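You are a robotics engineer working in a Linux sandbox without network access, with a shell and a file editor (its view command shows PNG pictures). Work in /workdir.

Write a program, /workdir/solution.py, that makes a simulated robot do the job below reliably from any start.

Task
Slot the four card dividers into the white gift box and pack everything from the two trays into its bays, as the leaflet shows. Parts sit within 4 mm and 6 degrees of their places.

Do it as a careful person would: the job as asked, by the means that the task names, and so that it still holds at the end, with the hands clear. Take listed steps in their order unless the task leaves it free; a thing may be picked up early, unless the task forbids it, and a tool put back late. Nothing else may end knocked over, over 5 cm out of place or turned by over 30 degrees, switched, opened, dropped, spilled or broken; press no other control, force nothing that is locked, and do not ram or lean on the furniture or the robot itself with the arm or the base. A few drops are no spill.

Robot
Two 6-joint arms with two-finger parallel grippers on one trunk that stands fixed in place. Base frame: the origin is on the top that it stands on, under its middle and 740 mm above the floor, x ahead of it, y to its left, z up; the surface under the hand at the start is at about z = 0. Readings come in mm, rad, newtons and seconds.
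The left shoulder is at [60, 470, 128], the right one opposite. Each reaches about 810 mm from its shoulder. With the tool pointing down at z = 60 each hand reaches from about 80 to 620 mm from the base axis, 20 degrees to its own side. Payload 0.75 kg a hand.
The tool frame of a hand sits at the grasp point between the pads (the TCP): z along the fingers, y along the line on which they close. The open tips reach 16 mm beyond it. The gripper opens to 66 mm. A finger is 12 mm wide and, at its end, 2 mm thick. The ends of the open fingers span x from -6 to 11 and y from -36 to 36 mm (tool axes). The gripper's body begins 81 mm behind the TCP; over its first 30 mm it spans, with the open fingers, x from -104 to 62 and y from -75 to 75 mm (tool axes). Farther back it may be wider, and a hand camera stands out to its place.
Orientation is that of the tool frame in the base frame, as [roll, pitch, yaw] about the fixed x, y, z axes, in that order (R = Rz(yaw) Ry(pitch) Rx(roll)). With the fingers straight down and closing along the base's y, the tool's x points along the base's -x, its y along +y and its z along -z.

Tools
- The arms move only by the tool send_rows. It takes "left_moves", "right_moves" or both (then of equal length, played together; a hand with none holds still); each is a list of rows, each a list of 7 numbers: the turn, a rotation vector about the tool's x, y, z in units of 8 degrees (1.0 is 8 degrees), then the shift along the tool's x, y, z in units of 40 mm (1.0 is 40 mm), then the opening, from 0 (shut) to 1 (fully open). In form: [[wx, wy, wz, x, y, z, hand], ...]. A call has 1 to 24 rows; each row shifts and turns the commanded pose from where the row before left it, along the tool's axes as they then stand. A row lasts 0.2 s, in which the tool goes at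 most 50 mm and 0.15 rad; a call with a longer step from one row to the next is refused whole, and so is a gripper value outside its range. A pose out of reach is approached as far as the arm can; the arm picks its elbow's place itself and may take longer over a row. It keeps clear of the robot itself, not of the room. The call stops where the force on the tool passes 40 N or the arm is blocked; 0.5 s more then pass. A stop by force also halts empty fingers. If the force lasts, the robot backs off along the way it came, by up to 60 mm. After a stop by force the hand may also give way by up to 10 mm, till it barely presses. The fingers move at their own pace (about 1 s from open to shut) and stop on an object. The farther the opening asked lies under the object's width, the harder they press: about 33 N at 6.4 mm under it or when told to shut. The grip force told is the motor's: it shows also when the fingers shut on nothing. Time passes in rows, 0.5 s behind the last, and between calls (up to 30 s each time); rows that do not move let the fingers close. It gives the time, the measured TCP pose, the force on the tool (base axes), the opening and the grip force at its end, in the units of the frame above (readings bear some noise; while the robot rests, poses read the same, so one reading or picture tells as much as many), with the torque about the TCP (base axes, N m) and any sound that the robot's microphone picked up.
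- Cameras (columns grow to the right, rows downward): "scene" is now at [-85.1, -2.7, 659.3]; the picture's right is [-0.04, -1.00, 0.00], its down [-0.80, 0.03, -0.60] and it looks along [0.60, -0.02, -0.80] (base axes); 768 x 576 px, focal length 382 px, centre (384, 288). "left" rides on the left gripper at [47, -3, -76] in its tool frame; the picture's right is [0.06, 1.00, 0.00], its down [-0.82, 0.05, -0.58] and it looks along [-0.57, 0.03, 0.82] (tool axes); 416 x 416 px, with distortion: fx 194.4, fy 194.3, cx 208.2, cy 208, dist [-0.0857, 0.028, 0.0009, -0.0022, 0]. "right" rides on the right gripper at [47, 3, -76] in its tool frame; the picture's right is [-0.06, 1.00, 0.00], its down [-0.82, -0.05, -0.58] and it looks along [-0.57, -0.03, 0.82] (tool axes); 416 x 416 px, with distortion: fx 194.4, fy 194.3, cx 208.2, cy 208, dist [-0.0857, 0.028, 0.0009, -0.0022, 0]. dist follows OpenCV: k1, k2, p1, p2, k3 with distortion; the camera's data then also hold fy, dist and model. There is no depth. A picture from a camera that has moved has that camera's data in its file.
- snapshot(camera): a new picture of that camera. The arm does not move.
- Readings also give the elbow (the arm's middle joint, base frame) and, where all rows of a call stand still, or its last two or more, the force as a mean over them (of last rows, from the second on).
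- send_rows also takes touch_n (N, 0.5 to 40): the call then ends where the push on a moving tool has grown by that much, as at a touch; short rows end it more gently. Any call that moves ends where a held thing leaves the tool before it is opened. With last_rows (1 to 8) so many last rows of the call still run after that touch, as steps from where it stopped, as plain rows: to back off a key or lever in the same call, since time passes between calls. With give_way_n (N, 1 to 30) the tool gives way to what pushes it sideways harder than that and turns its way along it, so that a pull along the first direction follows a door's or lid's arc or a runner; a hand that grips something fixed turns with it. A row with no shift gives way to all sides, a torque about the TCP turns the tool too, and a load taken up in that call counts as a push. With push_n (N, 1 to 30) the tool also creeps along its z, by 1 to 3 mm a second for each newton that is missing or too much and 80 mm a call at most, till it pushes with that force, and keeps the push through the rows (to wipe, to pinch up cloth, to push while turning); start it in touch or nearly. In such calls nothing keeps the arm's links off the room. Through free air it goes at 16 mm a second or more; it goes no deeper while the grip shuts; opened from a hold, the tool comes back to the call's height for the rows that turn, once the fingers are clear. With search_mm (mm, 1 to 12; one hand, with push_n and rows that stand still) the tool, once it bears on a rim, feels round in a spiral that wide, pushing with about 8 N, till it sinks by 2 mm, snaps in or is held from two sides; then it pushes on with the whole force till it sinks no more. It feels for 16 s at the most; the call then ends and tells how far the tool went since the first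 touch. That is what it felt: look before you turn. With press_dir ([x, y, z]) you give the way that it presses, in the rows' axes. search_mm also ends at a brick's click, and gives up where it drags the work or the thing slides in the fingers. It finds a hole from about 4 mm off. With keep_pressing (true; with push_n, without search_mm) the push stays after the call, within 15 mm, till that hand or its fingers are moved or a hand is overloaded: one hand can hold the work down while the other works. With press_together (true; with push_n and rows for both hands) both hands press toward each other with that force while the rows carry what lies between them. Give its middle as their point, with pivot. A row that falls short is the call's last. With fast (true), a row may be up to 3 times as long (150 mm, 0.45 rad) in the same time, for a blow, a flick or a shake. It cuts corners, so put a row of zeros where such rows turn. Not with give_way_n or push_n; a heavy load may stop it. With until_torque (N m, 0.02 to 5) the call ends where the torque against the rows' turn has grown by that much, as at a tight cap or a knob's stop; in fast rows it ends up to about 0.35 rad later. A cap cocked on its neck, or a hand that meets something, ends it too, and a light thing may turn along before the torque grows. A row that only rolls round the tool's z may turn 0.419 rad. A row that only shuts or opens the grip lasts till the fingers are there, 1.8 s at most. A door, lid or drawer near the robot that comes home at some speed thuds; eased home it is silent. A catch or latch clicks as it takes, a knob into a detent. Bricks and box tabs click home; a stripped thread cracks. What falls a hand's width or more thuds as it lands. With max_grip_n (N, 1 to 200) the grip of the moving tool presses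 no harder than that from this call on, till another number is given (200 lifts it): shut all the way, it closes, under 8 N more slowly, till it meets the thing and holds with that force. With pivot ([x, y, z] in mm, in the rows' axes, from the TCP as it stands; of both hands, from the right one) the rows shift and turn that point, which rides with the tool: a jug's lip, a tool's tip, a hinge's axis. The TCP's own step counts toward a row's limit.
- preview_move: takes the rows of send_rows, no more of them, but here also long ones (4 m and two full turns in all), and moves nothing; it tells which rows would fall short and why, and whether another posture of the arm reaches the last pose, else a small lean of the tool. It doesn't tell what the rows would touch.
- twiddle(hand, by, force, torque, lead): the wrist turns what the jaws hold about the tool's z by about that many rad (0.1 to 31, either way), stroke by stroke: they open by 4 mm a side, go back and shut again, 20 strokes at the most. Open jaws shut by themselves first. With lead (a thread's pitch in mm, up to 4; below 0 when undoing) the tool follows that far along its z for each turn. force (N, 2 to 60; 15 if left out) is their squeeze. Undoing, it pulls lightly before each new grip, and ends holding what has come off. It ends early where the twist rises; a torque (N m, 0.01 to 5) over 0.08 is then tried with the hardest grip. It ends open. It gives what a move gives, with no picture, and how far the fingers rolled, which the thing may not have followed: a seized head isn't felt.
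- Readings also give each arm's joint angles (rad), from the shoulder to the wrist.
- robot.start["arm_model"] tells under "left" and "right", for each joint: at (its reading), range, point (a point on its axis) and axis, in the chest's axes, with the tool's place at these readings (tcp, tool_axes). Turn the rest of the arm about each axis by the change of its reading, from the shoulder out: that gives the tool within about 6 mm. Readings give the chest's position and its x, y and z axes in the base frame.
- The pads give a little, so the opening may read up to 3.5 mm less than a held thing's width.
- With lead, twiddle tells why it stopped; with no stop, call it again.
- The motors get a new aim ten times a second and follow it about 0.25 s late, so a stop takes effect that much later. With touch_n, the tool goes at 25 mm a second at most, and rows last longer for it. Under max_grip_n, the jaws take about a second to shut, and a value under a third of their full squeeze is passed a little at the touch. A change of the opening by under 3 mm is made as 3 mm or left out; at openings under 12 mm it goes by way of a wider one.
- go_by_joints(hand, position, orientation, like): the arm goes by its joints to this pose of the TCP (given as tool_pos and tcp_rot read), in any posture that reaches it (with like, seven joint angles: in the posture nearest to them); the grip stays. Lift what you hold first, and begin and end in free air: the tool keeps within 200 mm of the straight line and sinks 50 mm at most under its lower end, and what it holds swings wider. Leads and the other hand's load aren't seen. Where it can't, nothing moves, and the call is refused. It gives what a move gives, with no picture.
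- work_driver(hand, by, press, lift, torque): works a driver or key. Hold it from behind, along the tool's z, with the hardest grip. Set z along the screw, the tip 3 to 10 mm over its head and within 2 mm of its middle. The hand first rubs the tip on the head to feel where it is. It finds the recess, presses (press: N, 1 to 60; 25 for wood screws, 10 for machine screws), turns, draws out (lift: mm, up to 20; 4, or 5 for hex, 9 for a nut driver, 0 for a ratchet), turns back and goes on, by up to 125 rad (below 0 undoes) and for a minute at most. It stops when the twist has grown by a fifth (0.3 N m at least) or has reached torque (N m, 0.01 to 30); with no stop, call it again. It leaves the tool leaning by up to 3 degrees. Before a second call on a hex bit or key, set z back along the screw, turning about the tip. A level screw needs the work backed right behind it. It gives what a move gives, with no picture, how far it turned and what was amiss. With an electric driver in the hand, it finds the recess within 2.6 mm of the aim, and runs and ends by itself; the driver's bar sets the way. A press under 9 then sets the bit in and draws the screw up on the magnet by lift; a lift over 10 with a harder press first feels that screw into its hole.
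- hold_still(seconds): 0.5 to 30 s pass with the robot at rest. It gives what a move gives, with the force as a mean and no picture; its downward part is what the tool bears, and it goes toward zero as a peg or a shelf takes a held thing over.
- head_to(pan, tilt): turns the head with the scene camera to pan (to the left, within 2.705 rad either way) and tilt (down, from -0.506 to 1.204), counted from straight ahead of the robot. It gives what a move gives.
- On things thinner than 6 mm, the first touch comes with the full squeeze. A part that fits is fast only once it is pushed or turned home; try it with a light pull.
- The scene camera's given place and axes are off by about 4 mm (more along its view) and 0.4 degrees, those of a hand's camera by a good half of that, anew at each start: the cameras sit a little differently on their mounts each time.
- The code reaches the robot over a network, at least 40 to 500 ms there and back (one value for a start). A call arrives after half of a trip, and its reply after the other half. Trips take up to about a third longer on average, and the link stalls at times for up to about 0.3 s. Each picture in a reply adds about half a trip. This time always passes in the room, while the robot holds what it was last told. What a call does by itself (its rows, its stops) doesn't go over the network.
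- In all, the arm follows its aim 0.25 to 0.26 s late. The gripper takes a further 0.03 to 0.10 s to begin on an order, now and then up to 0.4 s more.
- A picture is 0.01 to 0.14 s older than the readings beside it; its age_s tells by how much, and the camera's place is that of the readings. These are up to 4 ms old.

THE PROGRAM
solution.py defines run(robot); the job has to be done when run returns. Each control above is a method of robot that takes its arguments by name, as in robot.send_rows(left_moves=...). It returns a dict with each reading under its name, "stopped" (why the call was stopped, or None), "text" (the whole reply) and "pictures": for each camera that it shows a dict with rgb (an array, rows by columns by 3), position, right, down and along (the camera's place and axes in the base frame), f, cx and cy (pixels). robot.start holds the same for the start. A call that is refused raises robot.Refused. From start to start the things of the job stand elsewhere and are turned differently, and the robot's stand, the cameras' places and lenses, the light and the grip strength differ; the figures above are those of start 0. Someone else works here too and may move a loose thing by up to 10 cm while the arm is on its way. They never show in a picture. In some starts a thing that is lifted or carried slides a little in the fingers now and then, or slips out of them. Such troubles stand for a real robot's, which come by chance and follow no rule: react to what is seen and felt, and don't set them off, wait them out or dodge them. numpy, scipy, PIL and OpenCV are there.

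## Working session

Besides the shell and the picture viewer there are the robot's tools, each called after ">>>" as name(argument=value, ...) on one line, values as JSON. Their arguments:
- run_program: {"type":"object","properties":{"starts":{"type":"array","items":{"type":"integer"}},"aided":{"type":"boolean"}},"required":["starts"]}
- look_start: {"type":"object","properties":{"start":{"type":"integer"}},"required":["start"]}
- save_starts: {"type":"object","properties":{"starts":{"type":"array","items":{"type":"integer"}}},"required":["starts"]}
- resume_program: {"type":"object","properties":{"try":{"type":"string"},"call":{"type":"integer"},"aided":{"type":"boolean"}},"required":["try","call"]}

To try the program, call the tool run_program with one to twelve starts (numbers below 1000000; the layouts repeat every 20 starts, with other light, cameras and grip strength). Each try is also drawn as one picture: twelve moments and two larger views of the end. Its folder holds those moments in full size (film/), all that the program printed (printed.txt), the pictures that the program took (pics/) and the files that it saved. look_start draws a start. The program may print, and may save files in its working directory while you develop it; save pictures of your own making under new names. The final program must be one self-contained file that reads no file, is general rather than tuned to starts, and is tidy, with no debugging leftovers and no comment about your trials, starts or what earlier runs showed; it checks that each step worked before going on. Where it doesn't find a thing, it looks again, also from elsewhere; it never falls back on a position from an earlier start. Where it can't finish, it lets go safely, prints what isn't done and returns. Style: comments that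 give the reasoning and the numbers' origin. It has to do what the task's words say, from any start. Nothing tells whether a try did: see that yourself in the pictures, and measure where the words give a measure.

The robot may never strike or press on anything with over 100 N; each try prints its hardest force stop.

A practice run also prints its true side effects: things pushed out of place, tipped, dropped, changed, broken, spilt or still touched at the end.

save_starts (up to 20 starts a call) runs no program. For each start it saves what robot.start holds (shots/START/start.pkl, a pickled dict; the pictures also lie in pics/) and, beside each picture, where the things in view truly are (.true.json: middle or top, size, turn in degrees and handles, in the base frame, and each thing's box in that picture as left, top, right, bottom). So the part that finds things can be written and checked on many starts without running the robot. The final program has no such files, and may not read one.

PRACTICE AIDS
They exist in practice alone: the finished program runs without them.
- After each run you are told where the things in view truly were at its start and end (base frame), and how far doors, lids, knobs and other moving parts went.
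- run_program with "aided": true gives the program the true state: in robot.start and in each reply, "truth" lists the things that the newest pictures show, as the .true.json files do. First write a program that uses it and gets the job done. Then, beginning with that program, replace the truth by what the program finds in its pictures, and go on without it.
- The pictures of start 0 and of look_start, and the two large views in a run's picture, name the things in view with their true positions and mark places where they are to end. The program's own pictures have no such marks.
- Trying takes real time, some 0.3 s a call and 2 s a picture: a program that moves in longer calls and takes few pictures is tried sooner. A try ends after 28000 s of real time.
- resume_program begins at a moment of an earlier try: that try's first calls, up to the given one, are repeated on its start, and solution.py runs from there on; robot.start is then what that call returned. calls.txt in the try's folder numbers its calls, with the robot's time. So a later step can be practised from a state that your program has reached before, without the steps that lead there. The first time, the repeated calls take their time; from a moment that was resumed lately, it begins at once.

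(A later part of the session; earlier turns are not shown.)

```bash
cd /workdir && cat src/h_survey.py src/i_plan.py
```

```text
# ----------------------------------------------------------------------------
# Taking stock, and finding again what has moved
# ----------------------------------------------------------------------------
# How many there are of each small thing, and how it is turned on its tray.
KIT = {'tube': (2, 0), 'charger': (2, 0), 'insert': (1, 0), 'dental kit': (1, 0), 'comb': (1, 0),
       'cotton buds': (1, 0), 'cable': (1, 90), 'tea': (1, 90), 'towel': (2, 0), 'battery': (2, 0), 'bottle': (2, 0)}
# The dividers stand in a rack, 32 mm apart. One looks like the next, so they are sought together.
RACK = [('long divider', pose())] + [('short divider', pose(-32.3 * k, yaw=-90)) for k in (1, 2, 3)]
RACK_SHAPE = joined([(SHAPES[kind], T) for kind, T in RACK])
# The axes of a thing that can point up when it has toppled.
UP, SIDES, SLANTS = (0, 0, 1), [(0, 1, 0), (0, -1, 0), (1, 0, 0), (-1, 0, 0)], [(0, 0.6, 0.8), (0, -0.6, 0.8)]
TOPPLED = {'battery': SIDES, 'tea': SIDES, 'charger': SIDES, 'insert': SIDES, 'bottle': SIDES[:1],
           'short divider': SIDES[:2], 'long divider': SIDES[2:]}


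def stance(thing, T):
    """Of the axes of a thing that can point up, the one that comes nearest to it at a pose."""
    return max([UP] + TOPPLED.get(thing.kind, []), key=lambda up: T[2, :3] @ up)


def laid(world, shape, T, up):
    """The pose nearest to T in which a shape rests with a given axis of its own pointing up."""
    axis = T[:3, :3] @ up
    turn = unit(np.cross(axis, (0, 0, 1))) * np.arccos(np.clip(axis[2], -1, 1))
    T = about(apply(T, shape.middle), twist(np.r_[0, 0, 0, turn])) @ T
    return raised(T, world.level(shape, T) - (T[2, 3] if up == UP else lowest(shape, T)))


def turns_of(shape, T, most):
    """The turns to try in a search: fine enough that no corner of the shape moves by more than 3.5 mm."""
    step = 360.0 if shape.is_round and tilt_of(T) < 45 else min(12.0, 200 / shape.radius)
    return np.arange(-int(most / step), int(most / step) + 1) * step


def sightings(world, view, shape, T, half, turn, count):
    """Scored poses of a shape within `half` mm and `turn` degrees of T, the best first."""
    others, turns, found = world.bodies() + world.blinds(), turns_of(shape, T, turn), []
    peaks = [(score, raised(X, world.level(shape, X) - world.level(shape, T)))
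             for score, X in search(view, shape, T, half, turns, 4 if shape.radius > LARGE else 2, 6 * count)]
    for score, X in itertools.islice((peak for peak in peaks if world.is_free(shape, peak[1])), count):
        fits = snaps([view], shape, X, others, resting(shape, X, 4, 3), 8 if shape.radius > LARGE else 1)
        X, match, points = max(fits, key=lambda fit: fit[1])
        if match > 0.4 and points > 13 and world.is_free(shape, X):
            found.append((match + 0.5 * score, X))
    return sorted(found, key=lambda item: -item[0])


def missing(world):
    wanted = dict({kind: count for kind, (count, _) in KIT.items()}, **{'long divider': 1, 'box': 1, 'tray': 2})
    return [kind for kind, count in wanted.items() if len(world.of_kind(kind)) < count]


def find_furniture(world, picture):
    """The box in the middle and a tray on either side of it. Each teaches the camera's pose and tint for the next."""
    for kind, y in (('box', -40), ('tray', 290), ('tray', -350)):
        if not any(abs(thing.pose[1, 3] - y) < 170 for thing in world.of_kind(kind)):
            view = world.look(picture, None) if world.things else world.view(picture, None)
            for _, T in sightings(world, view, SHAPES[kind], pose(330, y), 160, 25, 12)[:1]:
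                world.add(kind, laid(world, SHAPES[kind], T, UP))


def find_kit(world, view, trays, turn):
    """Look for all that is missing on and around trays. The surest sighting takes its place first."""
    found = []
    for tray, kind in itertools.product(trays, missing(world)):
        floor = pose(*tray.pose[:2, 3], FLOOR, yaw_of(tray.pose))
        if kind == 'long divider':
            found += [(score + 0.2, kind, T) for score, T in sightings(world, view, RACK_SHAPE, floor, 140, turn, 4)]
        elif kind in KIT:
            count, yaw = KIT[kind]
            found += [(score, kind, T) for score, T in
                      sightings(world, view, SHAPES[kind], floor @ pose(yaw=yaw), 140, turn, count + 3)]
    for score, kind, T in sorted(found, key=lambda item: -item[0]):
        parts = RACK if kind == 'long divider' else [(kind, pose())]
        if score > 0.7 and kind in missing(world) and all(world.is_free(SHAPES[k], T @ X) for k, X in parts):
            for k, X in parts:
                world.add(k, T @ X)


def viewpoint(arm, target, yaw, pitch, distance, roll=0.0):
    """A tool pose from which the hand's camera has a target in the open part of its picture."""
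    T = pose(0, 0, 0, yaw, pitch, roll) @ DOWN
    camera = T @ arm.mount
    ray = camera[:3, :3] @ unit(np.array([0, -0.3, 1]))
    return within_reach(arm, shifted(T, target - distance * ray - camera[:3, 3]))


def close_views(rig, point):
    """Views of a point from the nearer free hand, from one side after another."""
    for arm in sorted(rig.arms, key=lambda arm: (rig.held(arm) is not None, -arm.sign * point[1]))[:1]:
        for yaw, pitch in ((0, -10), (-70, -10), (-30, -30)):
            rig.travel(arm, viewpoint(arm, point, arm.sign * yaw, pitch, 260))
            yield rig.look(arm)


def calibrate(rig, arm):
    """Pictures of the known things from different postures teach the arm's errors."""
    world = rig.world
    box = world.box.pose[:3, 3]
    tray = max((thing.pose[:3, 3] for thing in world.of_kind('tray')), key=lambda place: arm.sign * place[1])
    pictures, aligned, agreed = [rig.picture(arm)], 0, 0
    for share, yaw, pitch, roll, distance in ((0.3, -20, 0, 0, 330), (0, 20, -15, 0, 270), (0, -80, 0, 0, 270),
                                              (1, -80, -25, 0, 290), (1, -35, -10, -15, 270), (1, 0, -15, 0, 260)):
        rig.travel(arm, viewpoint(arm, tray + share * (box - tray), arm.sign * yaw, pitch, distance, arm.sign * roll))
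        pictures.append(rig.picture(arm))
        aligned += world.align_fingers(pictures, arm)
        agreed += world.look(pictures[-1], arm, rough=agreed < 2).fit > 0.6
    if agreed < 4 or not aligned:
        raise Trouble("the %s hand's pictures do not agree with the scene" % arm.side)


def take_stock(rig):
    """Find everything, first with the scene camera and then, for what is missing, from the hands."""
    world = rig.world
    for arm in rig.arms:
        rig.park(arm)
    for turn in (12, 45):
        if missing(world):
            picture = rig.picture(None)
            find_furniture(world, picture)
            find_kit(world, world.look(picture, None), world.of_kind('tray'), turn)
            world.look(picture, None)
    if set(FURNITURE) & set(missing(world)):
        raise Trouble('the box and both trays were not found')
    for arm in rig.arms:
        calibrate(rig, arm)
        rig.park(arm)
    for tray in world.of_kind('tray'):
        for view in close_views(rig, tray.pose[:3, 3]) if missing(world) else ():
            find_kit(world, view, [tray], 45)
    review(rig)


def seek(world, view, thing, half):
    """Where a thing has been shifted to, within `half` mm of where it last was; None if it isn't seen."""
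    shape, was_lost, thing.lost = world.loaded(thing), thing.lost, True
    T = laid(world, shape, thing.pose, stance(thing, thing.pose))
    found = sightings(world, view, shape, T, half, 30 if thing.kind in FURNITURE else 90, 6)
    thing.lost = was_lost
    return next((X for score, X in found if score > 0.7), None)


def falls(world, view, thing, spot):
    """Rough poses into which a thing may have fallen near a spot: at any height, turned over by a quarter at most."""
    shape, found = thing.shape, []
    for up, rise in itertools.product([UP, *SLANTS, *TOPPLED.get(thing.kind, [])], (0, 20, 45)):
        if thing.pose[2, :3] @ up > -0.5:
            T = raised(laid(world, shape, shifted(thing.pose, spot - thing.middle), up), rise)
            peaks = search(view, shape, T, 120, turns_of(shape, T, 180 if shape.is_round else 90), 2, 8)
            found += itertools.islice((peak for peak in peaks if world.is_free(shape, raised(peak[1], 10))), 2)
    return [T for _, T in sorted(found, key=lambda peak: -peak[0])[:8]]


def examine(world, views, thing, guesses):
    """Fit rough poses of a thing to several views. Gives the likeliest, with a score; lying plainly counts for it."""
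    shape, others, found = thing.shape, world.bodies() + world.blinds(), [(0.0, None)]
    for T, scales in itertools.product(guesses, ((0.3,), (10, 5))):
        for scale in scales:
            T, match, points = home_in(views, shape, T, others, resting(shape, T, 5, 5, scale, scale))
        flat = laid(world, shape, T, stance(thing, T))
        rise = lowest(shape, T) - lowest(shape, flat)
        plain = abs(rise) < 3 and apart(T, flat)[1] < 4
        propped = rise > -4 and gap([(shape, T)], world.bodies()) < 4
        if match > 0.4 and points > 60 and (plain or propped) and world.is_free(shape, raised(T, 0 if plain else 3)):
            found.append((match + 0.1 * plain + 0.05 * (tilt_of(T) < 45) + 0.1 * np.log(points / 200), flat if plain else T))
    return max(found, key=lambda item: item[0])


def recover(rig, thing, overview):
    """Find a lost thing. It may lie on anything and at any slant, so views from several sides must agree on it."""
    world, found = rig.world, []
    sighted = [T for T in (seek(world, overview, thing, half) for half in (120, 330)) if T is not None]
    for T in [thing.pose] + sighted[-1:]:
        spot = apply(T, thing.shape.middle) * (1, 1, 0)
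        views = list(close_views(rig, spot))
        found.append(examine(world, views, thing, sighted + [thing.pose]))
        if found[-1][0] < 0.75:
            found.append(examine(world, views, thing, [X for view in views for X in falls(world, view, thing, spot)]))
        if found[-1][0] >= 0.75:
            break
    best = max(found, key=lambda item: item[0])[1]
    if best is None:
        raise Trouble('the %s cannot be found' % thing.kind)
    world.stand(thing, best, resting(thing.shape, best, 1.5, 1.5, 1, 1.5))


def review(rig):
    """Check what is believed against the scene camera, and seek what has moved or is lost."""
    world = rig.world
    for arm in rig.arms:
        rig.park(arm)
    picture = rig.picture(None)
    view = world.look(picture, None)
    for thing in world.known():
        # What is in the box is mostly hidden from here, so a poor match says little about it.
        exposed = thing is world.box or not (thing.rides_on(world.box) or thing.holder in rig.arms)
        least, *unevenness = (0.55, 0.1, 0.1) if thing.kind in FURNITURE else (0.35, 1, 2)
        T = seek(world, view, thing, 120) if exposed and world.support(thing, 10) < least else None
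        if T is not None:
            world.stand(thing, T, resting(thing.shape, T, 3, 2, *unevenness))
            view = world.look(picture, None)
    for thing in world.things:
        if thing.lost:
            recover(rig, thing, view)


# ----------------------------------------------------------------------------
# Choosing a hand and a grip
# ----------------------------------------------------------------------------
class Grip:
    """One way to hold a thing: the tool's pose on it, its width there, the squeeze in N, and a cost."""

    def __init__(self, tool, width, force, cost):
        self.tool, self.width, self.force, self.cost = tool, width, force, cost


def grips(spots, width, force, yaws=(0, 180), cost=0):
    """Grips from above with the fingertips at any of some spots, the best first. Leaning adds reach."""
    return [Grip(pose(*spot, yaw, pitch) @ DOWN @ pose(z=-TIP), width, force, cost + rank + abs(pitch) / 12)
            for (rank, spot), yaw, pitch in itertools.product(enumerate(spots), yaws, (0, -8, -16, -24, 8, 16))]


def turning_grips(shape, force):
    """Grips for standing a toppled thing up: across each side that fits the hand, from all round."""
    size, options = shape.high - shape.low, []
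    for across, pitch, yaw in itertools.product((pose(), pose(yaw=90), pose(roll=90)), range(0, 360, 15), (0, 180)):
        T = across @ pose(pitch=pitch) @ pose(yaw=yaw)
        tool = shifted(T, shape.middle + 0.2 * size * T[:3, 2]) @ DOWN @ pose(z=10 - TIP)
        options.append(Grip(tool, size @ np.abs(T[:3, 1]), force, 3))
    return [grip for grip in options if grip.width < OPEN - 1]


# The tips go only as deep as a safe hold needs, because the bays leave them little room. Cartons
# and soft things get a light squeeze; the thin dividers feel the full one at the first touch anyway.
CARTON_GRIPS = grips([(0, 0, 9), (-12, 0, 9), (0, 0, 11), (-30, 0, 9), (30, 0, 9)], 27, 8)
GRIPS = {
    'short divider': grips([(0, 0, 20), (-12, 0, 20)], 3, 200),
    'long divider': grips([(0, 0, 20), (0, 14, 20), (0, 56, 20)], 3, 200, (90, -90)),
    'tube': grips([(-24, 0, 7.5), (-24, 0, 9.5)], 23.5, 10),
    'charger': grips([(0, 0, 16), (-12, 0, 16), (12, 0, 16)], 33, 15),
    'insert': grips([(0, 0, 16)], 3, 15),  # by the web between its holes: it is too wide for the hand
    'dental kit': CARTON_GRIPS, 'comb': CARTON_GRIPS, 'cotton buds': CARTON_GRIPS,
    'cable': grips([(0, 0, 6), (0, 0, 9)], 38, 10),
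    'tea': grips([(0, 0, 21)], 38, 8) + grips([(0, 0, 21)], 54, 8, (90, -90), 6),
    'towel': grips([(0, 0, 8), (-12, 0, 8), (0, 0, 10), (-26, 0, 8), (26, 0, 8)], 41, 8),
    'battery': grips([(0, 0, 50), (-15, 0, 50), (15, 0, 50)], 28, 30),
    'bottle': grips([(0, 0, 68)], 20, 25, range(0, 360, 30)),
}
TURNING_GRIPS = {kind: turning_grips(SHAPES[kind], force)
                 for kind, force in (('battery', 33), ('bottle', 25), ('charger', 15), ('insert', 8), ('tea', 8))}
LET_GO = 4.0  # the fingers open this much wider than a thing to let go of it
AJAR = 4.0    # the opening for pressing on a thing's top
SNUG = ('short divider', 'long divider', 'insert', 'bottle')  # these have about 1 mm of play in their places
TALL = ('battery',)                                           # and this would topple if drawn by its top
DRIFTS = {'cable': (0, -1.5), 'battery': (0, 0.6)}            # how far these move as they drop, measured
SPARE_SPOTS = [(135, 0), (115, 0), (95, 0), (115, 75), (115, -75), (95, 75), (95, -75)]  # bare table that both hands reach


def levelled(thing):
    """A thing's pose without a slight tilt, which the pads will take out."""
    T = thing.pose
    return T if tilt_of(T) > 7 else pose(*thing.middle, yaw_of(T)) @ inv(pose(*thing.shape.middle))


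def room(world, thing, T, opening):
    """The gap between a hand at a pose and all but the thing that it handles."""
    hand = hand_bodies(T, opening)
    return gap(hand, world.bodies(thing), min(6.0, *(lowest(*body) for body in hand)))


def reaches(arm, T, rise, spare=1.0):
    """Whether a hand gets to a pose and to one above it, its wrist unwound. Plans keep some reach spare."""
    def easy(X):
        q = arm.joints_for(X, margin=0.1 + 0.1 * spare) if arm.stretch(X) < 591 - 7 * spare and arm.has_room(X) else None
        if q is None or abs(q[3]) > 1.5 or q[4] < 0.25:  # a nearly straight wrist would whirl round
            return False
        return X[0, 3] > 220 or gap(hand_bodies(arm.chain(q)[0], OPEN), [(MAST, pose())]) > 2 + 6 * spare

    return abs(yaw_of(T @ DOWN)) < 120 - 5 * spare and easy(raised(T, rise)) and easy(T)


def strain(arm, T):
    """A small cost for a far turned wrist and a far stretched arm."""
    return abs(yaw_of(T @ DOWN)) / 200 + max(0, arm.stretch(T) - 540) / 40


def release_height(world, thing, T, opening, most):
    """How far above a pose the hand has to stay for its fingers to be clear; None if over `most`."""
    def clear(height):
        return room(world, thing, raised(T, height), opening) > 1.0

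    low, high = 0.0, most
    if not clear(high):
        return None
    if clear(low):
        return low
    while high - low > 1:
        middle = (low + high) / 2
        low, high = (low, middle) if clear(middle) else (middle, high)
    return high


def clearance(world, thing, T, most):
    """The gap around a thing on its way down to a pose, up to a limit."""
    return gap([(thing.shape, raised(T, height)) for height in (4, 12, 24, 36)], world.bodies(thing), most)


def neighbours(world, thing, T):
    """The loose things in the box that lie next to or under a thing at a pose."""
    return [other for other in world.known(thing) if other.holder is world.box and other.kind not in SNUG
            and gap([(thing.shape, T)], [other.body], 6) < 6]


def centred(world, thing, place):
    """Where to let go for a place: up to 2 mm off it, in the middle of the room that ribs and neighbours leave."""
    place = Place(place.holder, place.local @ pose(*-np.array(DRIFTS.get(thing.kind, (0, 0)))))
    # Of a tube, only the corners of the thin crimp come near the ribs.
    for axis in np.eye(3)[int(thing.kind == 'tube'):2] if thing.kind not in SNUG else ():
        options = [(abs(way), Place(place.holder, place.local @ pose(*way * axis))) for way in np.arange(-2, 2.1, 0.5)]
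        others = [other.body for other in world.known(thing) if axis[1] or other.kind in ('box', 'long divider')]
        place = max(options, key=lambda item: gap([(thing.shape, raised(item[1].pose, 4))], others, 1.5) - item[0] / 4)[1]
    return place


def tippings(thing):
    """A thing's poses when tipped up about an edge of its underside, the slightest first, with a cost."""
    shape, options = thing.shape, []
    # Half of the angle at which the thing would topple, and no more than the slope of a finger's back.
    most = np.minimum((25, 20), np.arctan2(shape.high[:2], shape.middle[2]) / DEG / 2) * (thing.kind not in SNUG + TALL)
    for roll, pitch in itertools.product(range(-20, 21, 4), range(-25, 26, 5)):
        if abs(pitch) <= most[0] and abs(roll) <= most[1] and min(abs(roll), abs(pitch)) <= 5:
            X = about((np.sign(pitch) * shape.high[0], -np.sign(roll) * shape.high[1]), pose(pitch=pitch, roll=roll))
            options.append(((apply(X, shape.middle)[2] - shape.middle[2]) / 2 + (abs(roll) + abs(pitch)) / 8, X))
    return sorted(options, key=lambda item: item[0])


def landing(world, arm, thing, grip, T, limit, spare=1.0):
    """The pose, relative to its place T, in which a thing is best let go, and a cost.

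    The fingers are wedges, too thick for the gaps beside most things. Leaning away from a wall
    makes room for them, and a thing that already rests on one edge sinks flat without wandering.
    The cost is the free fall that remains, in mm, and a little for the tipping.
    """
    best = limit, None
    least = clearance(world, thing, T, 2.2) - 0.2  # tipping must not bring a thing closer to the walls on its way in
    for cost, X in tippings(thing):
        # A thing that falls while tipped lands on a corner, so there the fall counts for more.
        tool, weight = T @ X @ grip.tool, 1 + cost / 15
        if cost > best[0] - 1:
            break
        height = release_height(world, thing, tool, grip.width + LET_GO, (best[0] - cost) / weight)
        if height is not None and reaches(arm, raised(tool, height), RIM + 8 - height, spare) and (
                tilt_of(X) < 1 or clearance(world, thing, raised(T @ X, height), 2.2) > least):
            best = cost + weight * height, inv(T) @ raised(T @ X, height)
    return best


def best_grip(world, thing, start, goal, limit):
    """The cheapest way to take a thing from one pose to another: (cost, arm, grip); the limit and None if none."""
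    best = limit, None, None
    for grip, arm in itertools.product(sorted(GRIPS[thing.kind], key=lambda grip: grip.cost), world.arms):
        ends = start @ grip.tool, goal @ grip.tool
        total = grip.cost + sum(strain(arm, T) for T in ends) + 1.5 * max(0, thing.tried[arm, grip] - 1)
        if (total < best[0] - 0.3 and reaches(arm, ends[0], 50) and reaches(arm, ends[1], RIM + 8)
                and room(world, thing, ends[0], grip.width + 6) > 1):
            fall, release = landing(world, arm, thing, grip, goal, min(55, 4 * (best[0] - total)))
            if release is not None:
                best = total + fall / 4, arm, grip
    return best


def pressing(world, thing, place):
    """Where to put the shut fingertips on a thing to draw it to a place: the arm, and its pose on the thing.

    A thing that is turned is drawn by the end that is farther off, else by its middle.
    """
    def off(spot):
        return (apply(place.pose, spot) - apply(thing.pose, spot))[:2]

    middle = thing.shape.middle
    ends = [middle + (s * 0.65 * thing.shape.high[0], 0, 0) for s in (-1, 1)]
    end = max(ends, key=lambda spot: np.linalg.norm(off(spot)))
    spots = [end, middle] if np.linalg.norm(off(end) - off(middle)) > 1.0 else [middle]
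    # A tube would only roll under the fingers at its round end, and roll back.
    for spot in [middle + (10, 0, 0)] if thing.kind == 'tube' else spots:
        over = apply(thing.pose, spot) + (0, 0, 100)
        depth, owner = cast([thing.body], over, np.array([[0, 0, -1.0]]))[:2]
        arms = sorted(world.arms, key=lambda arm: -arm.sign * over[1])
        for roll, pitch, arm in itertools.product((0, 8, -8), (0, -10, -20), arms):
            T = pose(*over[:2], over[2] - depth[0], yaw_of(place.pose), pitch, roll) @ DOWN @ pose(-4, 0, -TIP)
            if owner[0] == 0 and reaches(arm, T, 70, 0) and room(world, thing, T, AJAR) > 1:
                return arm, inv(thing.pose) @ T
    return None, None


def stopovers(world, thing, stances=(UP,), yaws=(0, 90)):
    """Where one hand can leave a thing for the other: a divider in a free slot, the rest on the table."""
    if thing.kind.endswith('divider'):
        places = [Place(world.box, pose(0, y, FLOOR)) for y in SLOTS_Y if thing.kind == 'short divider']
    else:
        places = [Place(None, laid(world, thing.shape, pose(*spot, 0, yaw), up))
                  for spot, up, yaw in itertools.product(SPARE_SPOTS, stances, yaws)]
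    return [place for place in places if max(apart(place.pose, thing.pose)) > 15 and thing.tried[place.spot] < 3
            and gap([(thing.shape, raised(place.pose, 1))], world.bodies(thing), 30) > (0.3 if place.holder else 20)]


def handholds(world, thing, T, spare):
    """The arms and grips that can hold a thing at a pose with some room to spare, each with a cost for leaning."""
    found = {}
    for grip in GRIPS[thing.kind] + TURNING_GRIPS.get(thing.kind, []):
        tool = T @ grip.tool
        lean = tilt_of(tool @ DOWN)
        if lean < 65 and abs(tool[2, 1]) < 0.7 and room(world, thing, tool, min(OPEN, grip.width + 6) + spare) > 1:
            found.update({(arm, grip): grip.cost + (lean / 30) ** 2 for arm in world.arms if reaches(arm, tool, 90)})
    return found


def righting(world, thing):
    """The first leg of the shortest way, by stopovers, that leaves a thing upright and square; None if there is none.

    Taken with the hand leaning one way and put down with it leaning the other, a thing turns over by a quarter.
    """
    places = stopovers(world, thing, [UP] + TOPPLED.get(thing.kind, []), range(0, 360, 45))

    @functools.lru_cache(None)
    def holds_at(place):
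        return handholds(world, thing, levelled(thing), 0) if place is thing else handholds(world, thing, place.pose, 12)

    @functools.lru_cache(None)
    def leg(start, more):
        for place in places if holds_at(start) else ():
            if more or (tilt_of(place.pose) if thing.shape.is_round else apart(pose(), place.local)[1]) < 1:
                costs = {way: cost + holds_at(place)[way] for way, cost in holds_at(start).items() if way in holds_at(place)}
                if costs and (not more or leg(place, more - 1)):
                    return (*min(costs, key=costs.get), place)
        return None

    return leg(thing, 0) or leg(thing, 1) or leg(thing, 2) or leg(thing, 3)


def route(world, thing, goal):
    """The next leg of a thing's way to a place: the arm, the grip and the leg's end; None if there is no way."""
    (cost, arm, grip), stop = best_grip(world, thing, levelled(thing), goal.pose, 30), goal
    # A stopover is worth its while if it saves about 14 mm of free fall.
    for place in stopovers(world, thing) if cost > 7 else ():
        first = best_grip(world, thing, levelled(thing), place.pose, cost - 3.5)
        second = first[1] and best_grip(world, thing, place.pose, goal.pose, cost - 3.5 - first[0])
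        if second and second[1]:
            cost, arm, grip, stop = 3 + first[0] + second[0], first[1], first[2], place
    if arm is not None:
        return arm, grip, stop
    onward = any(best_grip(world, thing, place.pose, goal.pose, 25)[1] for place in stopovers(world, thing))
    return righting(world, thing) if onward else None


def clearing(world, thing):
    """The nearest place to which a hemmed-in thing can be drawn, to lie flat where a hand gets at it; or None."""
    def play(T):
        return gap([(thing.shape, raised(T, 2))], world.bodies(thing), 0)

    # The soft arm lets a wall guide the thing along, so the way may cut into one a little.
    ways, least = apply(pose(yaw=yaw_of(world.box.pose)), np.c_[ring(1, 1, 36), np.zeros(36)]), play(thing.pose) - 4
    for distance in range(15, 200, 15):
        ways = [way for way in ways if play(shifted(thing.pose, distance * way)) > least]
        for T in sorted((shifted(thing.pose, distance * way) for way in ways), key=play, reverse=True):
            flat = laid(world, thing.shape, T, stance(thing, T))
            if apply(T, thing.shape.corners)[:, 0].max() < LEAFLET and play(flat) > -2 and handholds(world, thing, flat, 10):
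                return Place(None, T)
    return None
```

```bash
cd /workdir && cat src/j_skills.py src/k_job.py
```

```text
# ----------------------------------------------------------------------------
# Taking and putting
# ----------------------------------------------------------------------------
def holds(arm, thing):
    """The pads give a little, so the opening reads somewhat less than the thing's width."""
    return max(thing.grip.width - 6, 0.6) < arm.width < thing.grip.width + 4


def check_hold(arm, thing):
    if not holds(arm, thing):
        raise Trouble('the %s is not in the hand' % thing.kind)


def seat_in_hand(world, arm, thing, grip):
    """The pads centre a thing and turn it parallel to them; along them it stays as it lay."""
    world.hand_over(thing, arm)
    world.loosen(thing.at, seen_from(thing.local, np.eye(4), spread((0.3, 3, 0.3), (2, 0.3, 3))))
    squared = [1, 3, 5]
    noise = spread(0.3, (0.35, 0, 0.3 if thing.kind.endswith('divider') else 0.7))[squared][:, squared]
    world.learn((adjoint(thing.local) @ world.block(thing.at))[squared], -step_of(thing.local @ grip.tool)[squared], noise)


def take(rig, arm, thing, grip):
    """Come down on a thing in stages, making sure at each that it is still there, and lift it."""
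    world, planned = rig.world, thing.pose
    slotted = thing.kind in SNUG and thing.rides_on(world.box) and lowest(*thing.body) < FLOOR + 10

    def tool(height=0.0):
        return raised(levelled(thing) @ grip.tool, height)

    def check(least):
        if slotted:
            return rig.follow([arm], thing)
        world.loosen(thing.at, resting(thing.shape, thing.pose, 0.7, 0.5, 0.1, 0.7))
        rig.follow([arm], thing, resting(thing.shape, thing.pose, 8, 6, 1, 1), least=least)
        if apart(thing.pose, planned)[0] > 6:
            world.hand_over(thing, None)  # it stays where it was seen, even if its tray has moved too
            raise Trouble('the %s has moved' % thing.kind)

    rig.travel(arm, tool(next((height for height in (50, 70) if room(world, thing, tool(height), OPEN + 10) >= 6), 90)))
    check(0.28)
    # The insert's holes leave the fingers less room than is seen from outside.
    extras = (10,) if thing.kind == 'insert' else (24, 18, 12)
    extra = next((extra for extra in extras if room(world, thing, tool(), min(OPEN, grip.width + extra)) > 2), 6)
    rig.fingers(arm, grip.width + extra)
    rig.creep(arm, rig.above(arm, tool(), apply(thing.pose, thing.shape.corners)[:, 2].max() + 6), 20)
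    check(0.25)
    if rig.creep(arm, tool(), 8) > 2.5:
        raise Trouble('the fingers met something above the %s' % thing.kind)
    check(0.15)
    thing.grip = grip
    rig.fingers(arm, 0, grip.force)
    check_hold(arm, thing)
    seat_in_hand(world, arm, thing, grip)
    start = arm.pose
    rig.move(arm, [raised(start, 15)], pace=4)
    rig.move(arm, [raised(start, 50)], pace=15)
    check_hold(arm, thing)


def watch_point(rig, arm, T, thing, target):
    """The pose from which the free hand best tells the height of a thing at a target, while the other hand is at T."""
    world, free = rig.world, rig.other(arm)
    working = hand_bodies(T, arm.width) + hand_bodies(raised(T, 60), arm.width)
    bodies = [(thing.shape, target)] + world.bodies(thing) + working[:4]
    view, best = View(rig.robot.start['pictures'][free.side]), (0, None)
    for yaw, pitch in itertools.product((30, 60, 90), (-25, -45)):
        for distance in range(220, 460, 30):
            X = viewpoint(free, apply(target, thing.shape.middle), -free.sign * yaw, pitch, distance)
            hand = hand_bodies(X, OPEN)
            if reaches(free, X, 0) and apply(X, FINGERTIPS)[:, 2].min() > 105 and gap(hand, working, 30) >= 30:
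                view.T = X @ free.mount
                by_height = Outline(view, bodies + hand, [0]).motion(view, bodies)[0][:, 2]
                best = max(best, (np.abs(by_height).sum(), X), key=lambda item: item[0])
                break
    return best[1]


def watchers(rig, arm, T, thing, target):
    """One camera can't tell depth, so the free hand comes to watch from the side. Gives the hands that look."""
    X = watch_point(rig, arm, T, thing, target)
    if X is None:
        return [arm]
    rig.travel(rig.other(arm), X)
    return [rig.other(arm), arm]


def draw_out(rig, arm):
    """Lift the fingers slowly out from between things, and open them when they are clear."""
    start = arm.pose
    rig.move(arm, [raised(start, 20)], pace=5)
    rig.move(arm, [rig.above(arm, raised(start, 45), RIM + 35)], pace=20)
    rig.fingers(arm, OPEN)


# The stops on the way down into the box: the height of the thing's underside, and the sideways miss
# that is allowed there. A strict stop lies just above each edge that a thing could catch on (the rim
# at 62, ribs and dividers at 40, the insert at 34, the notches at 22), and a mere check 8 mm below it.
ANY = 99.0
SNUG_STOPS = [(68, 2.0), (57, ANY), (52, ANY), (43.5, 0.8), (32, ANY)]
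STOPS = {'short divider': SNUG_STOPS, 'long divider': SNUG_STOPS + [(25.5, 1.2), (14, ANY)], 'insert': SNUG_STOPS,
         'bottle': [(72, 2.0), (50, ANY), (37.5, 0.8), (26, ANY)]}
LOOSE_STOPS = [(72, 2.0), (44, 1.5)]
# A divider is only 2 mm shorter than the box is wide. Turned a little, it passes the rim with 7 mm to
# spare, and the walls centre it as it is turned back. The insert passes the rim 3 mm off the wall.
ENTRIES = {'short divider': [pose(yaw=15), pose(yaw=-15)], 'long divider': [pose(yaw=12), pose(yaw=-12)],
           'insert': [pose(y=3)]}


class Delivery:
    """Lowering the held thing to a place and letting go of it."""

    def __init__(self, rig, arm, place):
        self.rig, self.world, self.arm, self.place = rig, rig.world, arm, place
        self.thing, self.cameras = rig.held(arm), [arm]
        self.snug = self.thing.kind in SNUG and place.holder is not None
        self.entry = min(ENTRIES.get(self.thing.kind, [pose()]), key=self.effort) if self.snug else pose()
        self.plan()

    def effort(self, entry):
        T = raised(self.place.pose @ entry, RIM) @ inv(self.thing.local)
        return not reaches(self.arm, T, 8), strain(self.arm, T)

    def plan(self):
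        """Choose the pose in which to let go, for the thing as it now sits in the fingers."""
        thing = self.thing
        self.seat = thing.local
        grip = Grip(inv(self.seat), thing.grip.width, thing.grip.force, 0)
        self.release = landing(self.world, self.arm, thing, grip, self.place.pose, 75, spare=0)[1]
        if self.release is None:
            raise Trouble('there is no room for the %s' % thing.kind)

    def bottom(self):
        return lowest(self.thing.shape, self.place.pose @ self.release)

    def aim(self, height):
        """The tool's pose for a height of the thing's underside."""
        T = self.place.pose @ between(pose(), self.entry, np.clip((height - 52) / 5, 0, 1))
        if self.snug and self.thing.kind == 'bottle' and height > 20:
            # A bottle enters its hole wherever the insert stands, and then draws that along to its place.
            holes = [self.world.of_kind('insert')[0].pose @ pose(y=y) for y in HOLES]
            T = min(holes, key=lambda hole: apart(hole, self.place.pose)[0])
        return raised(T @ self.release, height - self.bottom()) @ inv(self.thing.local)

    def slide_since(self, seat):
        corners = self.thing.shape.corners
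        return np.linalg.norm(apply(self.thing.local, corners) - apply(seat, corners), axis=1).max()

    def inspect(self):
        """Look at the thing and its place. The box is light and may have been nudged."""
        world, thing = self.world, self.thing
        check_hold(self.arm, thing)
        world.loosen(thing.at, in_fingers(thing, 0.1, 0.1))
        world.loosen(world.box.at, spread((0.5, 0.5, 0), (0, 0, 0.2)))
        self.rig.follow(self.cameras, thing, in_fingers(thing, 5, 6))

    def miss(self, height):
        """The largest sideways offset of the thing's corners from where they should be."""
        corners = apply(self.thing.local, self.thing.shape.corners)
        return np.abs((apply(self.arm.pose, corners) - apply(self.aim(height), corners)) @ self.place.pose[:3, :2]).max()

    def approach(self):
        """Bring the thing over its place, and see whether it has slid in the fingers on the way."""
        rig, arm = self.rig, self.arm
        rig.travel(arm, within_reach(arm, self.aim(98 if self.place.holder else self.bottom() + 30)))
        if self.place.holder:
            T = self.aim(max(40, self.bottom()))
            self.cameras = watchers(rig, arm, T, self.thing, T @ self.thing.local)
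        self.world.loosen(self.thing.at, in_fingers(self.thing, 0.6, 0.4))
        self.inspect()
        if self.slide_since(self.seat) > 2:
            self.plan()

    def lower(self):
        """Go from stop to stop. After a miss, rise a little and come down again; after a catch, go back."""
        stops = STOPS.get(self.thing.kind, LOOSE_STOPS) if self.place.holder else [(self.bottom() + 14, ANY)]
        last = (self.bottom() + 0.5, 1.2 if self.place.holder and not self.thing.kind.endswith('divider') else ANY)
        stops = [stop for stop in stops if stop[0] > last[0] + 6] + [last]
        at, misses, catches = 0, 0, 0
        while catches < (5 if self.snug else 3) and misses < 8:
            (height, play), seat = stops[at], self.thing.local
            self.rig.creep(self.arm, self.aim(height), 5 if self.snug else 8)
            self.inspect()
            short = self.thing.middle[2] - apply(self.aim(height) @ self.thing.local, self.thing.shape.middle)[2]
            # Past its last edge a snug thing can't catch; if it stays short there, it is already on the floor.
            if short > 2.5 * (1 + catches * (self.snug and height == last[0])) or self.slide_since(seat) > 4:
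                at, catches = max(0, at - 1), catches + 1
            elif self.miss(height) > play * (1 + misses / 4):
                misses += 1
            elif at + 1 < len(stops):
                at, misses = at + 1, 0
                continue
            else:
                return
            self.rig.move(self.arm, [within_reach(self.arm, self.aim(stops[at][0] + 8.5))], pace=4)
        raise Trouble('the %s does not go into its place' % self.thing.kind)

    def let_go(self):
        """Open a little, draw the fingers out, and see where the thing has come to rest."""
        rig, world, arm, thing = self.rig, self.world, self.arm, self.thing
        rig.fingers(arm, thing.grip.width + LET_GO + (10 if self.place.holder is None else 2 * (thing.grip.width < 10)))
        doubt = resting(thing.shape, self.place.pose, *((0.5, 0.3, 0.2, 0.2) if self.snug else (2, 2, 0.3, 0.4)))
        perches = [between(thing.pose, self.place.pose, share) for share in (0, 0.4, 1)]
        world.put(thing, self.place.holder, self.place.local, doubt)
        draw_out(rig, arm)
        for other in neighbours(world, thing, thing.pose):
            world.loosen(other.at, resting(other.shape, other.pose, 1, 0.7))
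        rig.follow(self.cameras, thing, resting(thing.shape, thing.pose, 4, 4, 0.3, 0.4), perches, 0.25)

    def run(self):
        self.approach()
        self.lower()
        self.let_go()


def ease(rig, thing, place):
    """Draw a thing toward a place close by, with the fingertips on its top. Tells whether a hand got there."""
    world = rig.world
    arm, tool = pressing(world, thing, place)
    if arm is None:
        return False
    rig.park(rig.other(arm))
    rig.travel(arm, rig.above(arm, thing.pose @ tool, RIM + 30))
    cameras = watchers(rig, arm, thing.pose @ tool, thing, thing.pose)
    world.loosen(thing.at, resting(thing.shape, thing.pose, 0.7, 0.5))
    rig.follow(cameras, thing, least=0.25)
    rig.fingers(arm, AJAR)
    rig.creep(arm, raised(thing.pose @ tool, 1), 8)
    spot = apply(tool, (0, 0, TIP))
    went = rig.drag(arm, (apply(place.pose, spot) - apply(thing.pose, spot)) * (1, 1, 0))
    draw_out(rig, arm)
    # The fingertips may have slid, the thing may have turned about its other end, or it may still be caught up.
    drawn = shifted(thing.pose, went - 0.6 * unit(went))
    off = inv(place.pose) @ drawn
    T = place.pose @ pose(*off[:2, 3], 0, yaw_of(off))
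    world.stand(thing, T, resting(thing.shape, T, 1.5, 1.5, 0.3, 0.4))
    world.loosen(world.box.at, spread((1, 1, 0), (0, 0, 0.4)))
    rig.follow(cameras, thing, resting(thing.shape, T, 4, 4, 0.3, 0.4), [drawn, place.pose], 0.25)
    return True


def deliver(rig, thing, places):
    """Put the held thing down at the first of some places that has room for it as it sits in the hand."""
    for place in places:
        try:
            delivery = Delivery(rig, thing.holder, place)
        except Trouble:
            continue
        thing.tried[place.spot] += 1
        return delivery.run()
    raise Trouble('there is no room to put the %s down' % thing.kind)


def carry(rig, thing, goal):
    """One leg of a thing's way to its goal. Tells whether there is a way."""
    if thing.holder not in rig.arms:
        leg = route(rig.world, thing, goal)
        if leg is None:
            return False
        arm, grip, goal = leg
        thing.tried[arm, grip] += 1
        rig.park(rig.other(arm))
        take(rig, arm, thing, grip)
    deliver(rig, thing, [goal] + stopovers(rig.world, thing))
    return True


def set_aside(rig, thing):
    """After a trouble, a fresh grip is the safest. Only a divider can't stand on the table for one."""
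    if thing.holder in rig.arms and not thing.kind.endswith('divider'):
        deliver(rig, thing, stopovers(rig.world, thing))


def withdraw(rig):
    """After a trouble: note what has slipped from the fingers, and lift both hands clear."""
    for arm in rig.arms:
        thing = rig.held(arm)
        if thing is not None and not holds(arm, thing):
            rig.world.hand_over(thing, None)
            thing.lost, thing = True, None
        if thing is None and 0.6 < arm.width < OPEN - 2:
            rig.fingers(arm, max(arm.opening, arm.width + LET_GO))
        rig.move(arm, [rig.above(arm, arm.pose, CLEAR)], pace=10)
        if thing is None and arm.opening < OPEN:
            rig.fingers(arm, OPEN)


# ----------------------------------------------------------------------------
# The job
# ----------------------------------------------------------------------------
BACK, FRONT = 33.25, -60.75           # the middles of the bays behind and before the long divider
BAYS = (104.9, 57.8, -11.25, -92.65)  # and from left to right
# The leaflet's steps in their order, with the places in the box. Within a step, what stands by a wall goes first.
PACKING = [
    ('short divider', 0, SLOTS_Y[2], 0), ('short divider', 0, SLOTS_Y[1], 0), ('short divider', 0, SLOTS_Y[0], 0),
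    ('long divider', SLOT_X, 0, 0),
    ('tube', BACK, BAYS[0], 0), ('tube', BACK, BAYS[1], 0),
    ('charger', FRONT, BAYS[0], 0), ('charger', FRONT, BAYS[1], 0), ('insert', FRONT, BAYS[3], 0),
    ('dental kit', BACK, BAYS[2] + 29, 0), ('cotton buds', BACK, BAYS[2] - 29, 0), ('comb', BACK, BAYS[2], 0),
    ('cable', FRONT, BAYS[2] + 21.25, 0), ('tea', FRONT, BAYS[2] - 21.25, 0),
    ('towel', BACK, BAYS[2] + 21, 16.5), ('towel', BACK, BAYS[2] - 21, 16.5),
    ('battery', BACK, BAYS[3] - 16, 0), ('battery', BACK, BAYS[3] + 16, 0),
    ('bottle', FRONT, BAYS[3] + HOLES[0], 0), ('bottle', FRONT, BAYS[3] + HOLES[1], 0),
]
# The pictures place a thing to within 1 mm, so these aims are tighter than the task's 4 mm.
# What would have to be taken out again for a correction need only be fair.
GOOD, FAIR = 2.0, 2.7


def lies_within(thing, place, distance):
    """Whether a thing rests within some mm of a place. The task allows 1.5 degrees for each mm."""
    T = inv(place.pose) @ thing.pose
    turn = tilt_of(T) if thing.shape.is_round else apart(pose(), T)[1]
    shift = np.linalg.norm(apply(T, thing.shape.middle) - thing.shape.middle)
    return max(shift, turn / 1.5) < distance and not thing.lost and not isinstance(thing.holder, Arm)


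def beside(world, thing, place, packed):
    """The packed things that lie next to a place, in the same layer."""
    return [other for other in neighbours(world, thing, place.pose)
            if other in packed and packed[other].local[2, 3] == place.local[2, 3]]


def make_room(rig, thing, place, packed):
    """Where the things beside a place leave a gap of less than 2 mm, draw them outward, clear of the back ribs."""
    for other in beside(rig.world, thing, place, packed) * 2:
        home = packed[other]
        if other.kind not in TALL and gap([(thing.shape, place.pose)], [other.body]) < 2:
            outward = np.copysign(1.5, (home.local - place.local)[1, 3])
            ease(rig, other, Place(home.holder, home.local @ pose(-0.8, outward)))


def advance(rig, thing, place, packed):
    """Do the next thing that brings a thing nearer to its place."""
    world = rig.world
    easy = thing.holder is world.box and thing.kind not in SNUG + TALL
    if easy and lies_within(thing, place, 9) and tilt_of(thing.pose) < 4 and ease(rig, thing, place):
        return
    if thing.holder not in rig.arms:
        make_room(rig, thing, place, packed)
    goal = centred(world, thing, place)
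    if carry(rig, thing, goal):
        return
    if not lies_within(thing, place, 25):
        clear = None if thing.kind.endswith('divider') else clearing(world, thing)
        thing.lost = clear is not None and ease(rig, thing, clear)
    elif easy and ease(rig, thing, goal):
        return
    raise Trouble('no hand can take the %s to its place' % thing.kind)


def pack(rig, thing, place, packed, leeway):
    """Bring a thing to its place. After any trouble, take stock again and go on from how things then stand.

    The leeway, in mm, widens with each correction.
    """
    trouble = None
    for _ in range(14):
        try:
            if trouble:
                withdraw(rig)
                review(rig)
                set_aside(rig, thing)
            trouble = None
            if lies_within(thing, place, leeway):
                return
            leeway += 0.5 * lies_within(thing, place, 9)
            advance(rig, thing, place, packed)
        except Trouble as news:
            trouble = news
    if not lies_within(thing, place, 9):
        raise trouble or Trouble('the %s does not stay in its place' % thing.kind)


def pack_step(rig, step, packed):
    """Pack the nearest thing that is left of a step's kind, and set right what that has nudged."""
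    world, (kind, x, y, z) = rig.world, step
    place = Place(world.box, pose(x, y, FLOOR + z))
    left = [thing for thing in world.of_kind(kind) if thing not in packed]
    if not left:
        raise Trouble('no %s was found' % kind)
    thing = min(left, key=lambda thing: apart(thing.pose, world.box.pose)[0])
    pack(rig, thing, place, packed, FAIR if kind in SNUG + TALL else GOOD)
    packed[thing] = place
    for other in beside(world, thing, place, packed):
        pack(rig, other, packed[other], packed, FAIR)


def look_over(rig, packed):
    """Look into the packed box from both hands, and set right what has shifted and can still be got at."""
    world = rig.world
    for thing in packed:
        world.loosen(thing.at, resting(thing.shape, thing.pose, 0.7, 0.4))
    for arm in rig.arms:
        rig.park(rig.other(arm))
        for x, y in ((BACK, 50), (FRONT, 20)):
            rig.travel(arm, viewpoint(arm, apply(world.box.pose, (x, arm.sign * y, 30)), 0, 0, 230))
            rig.follow([arm], world.box)
    for thing, place in packed.items():
        covered = len(neighbours(world, thing, place.pose)) > len(beside(world, thing, place, packed))
        if thing.kind == 'towel' or not (covered or thing.kind in SNUG):
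            pack(rig, thing, place, packed, FAIR + 0.5)


def finish(rig):
    """Put down what is still held, and take the hands away."""
    withdraw(rig)
    for arm in rig.arms:
        thing = rig.held(arm)
        if thing is not None:
            T = pose(125, arm.sign * 90)
            rig.travel(arm, raised(T, 20) @ inv(thing.local))
            rig.creep(arm, T @ inv(thing.local))
            rig.fingers(arm, OPEN)
            rig.world.hand_over(thing, None)
        rig.park(arm)


def run(robot):
    rig, packed = Rig(robot), {}
    try:
        take_stock(rig)
        for step in PACKING:
            pack_step(rig, step, packed)
        look_over(rig, packed)
    except Trouble as trouble:
        left = ', '.join(step[0] for step in PACKING[len(packed):])
        print('Stopped: %s. Not packed: %s.' % (trouble, left or 'nothing'))
    try:
        finish(rig)
    except Trouble as trouble:
        print('The hands could not be taken away: %s.' % trouble)
    for thing, place in packed.items():
        if not lies_within(thing, place, 4):
            print('The %s does not seem to sit exactly in its place.' % thing.kind)
```

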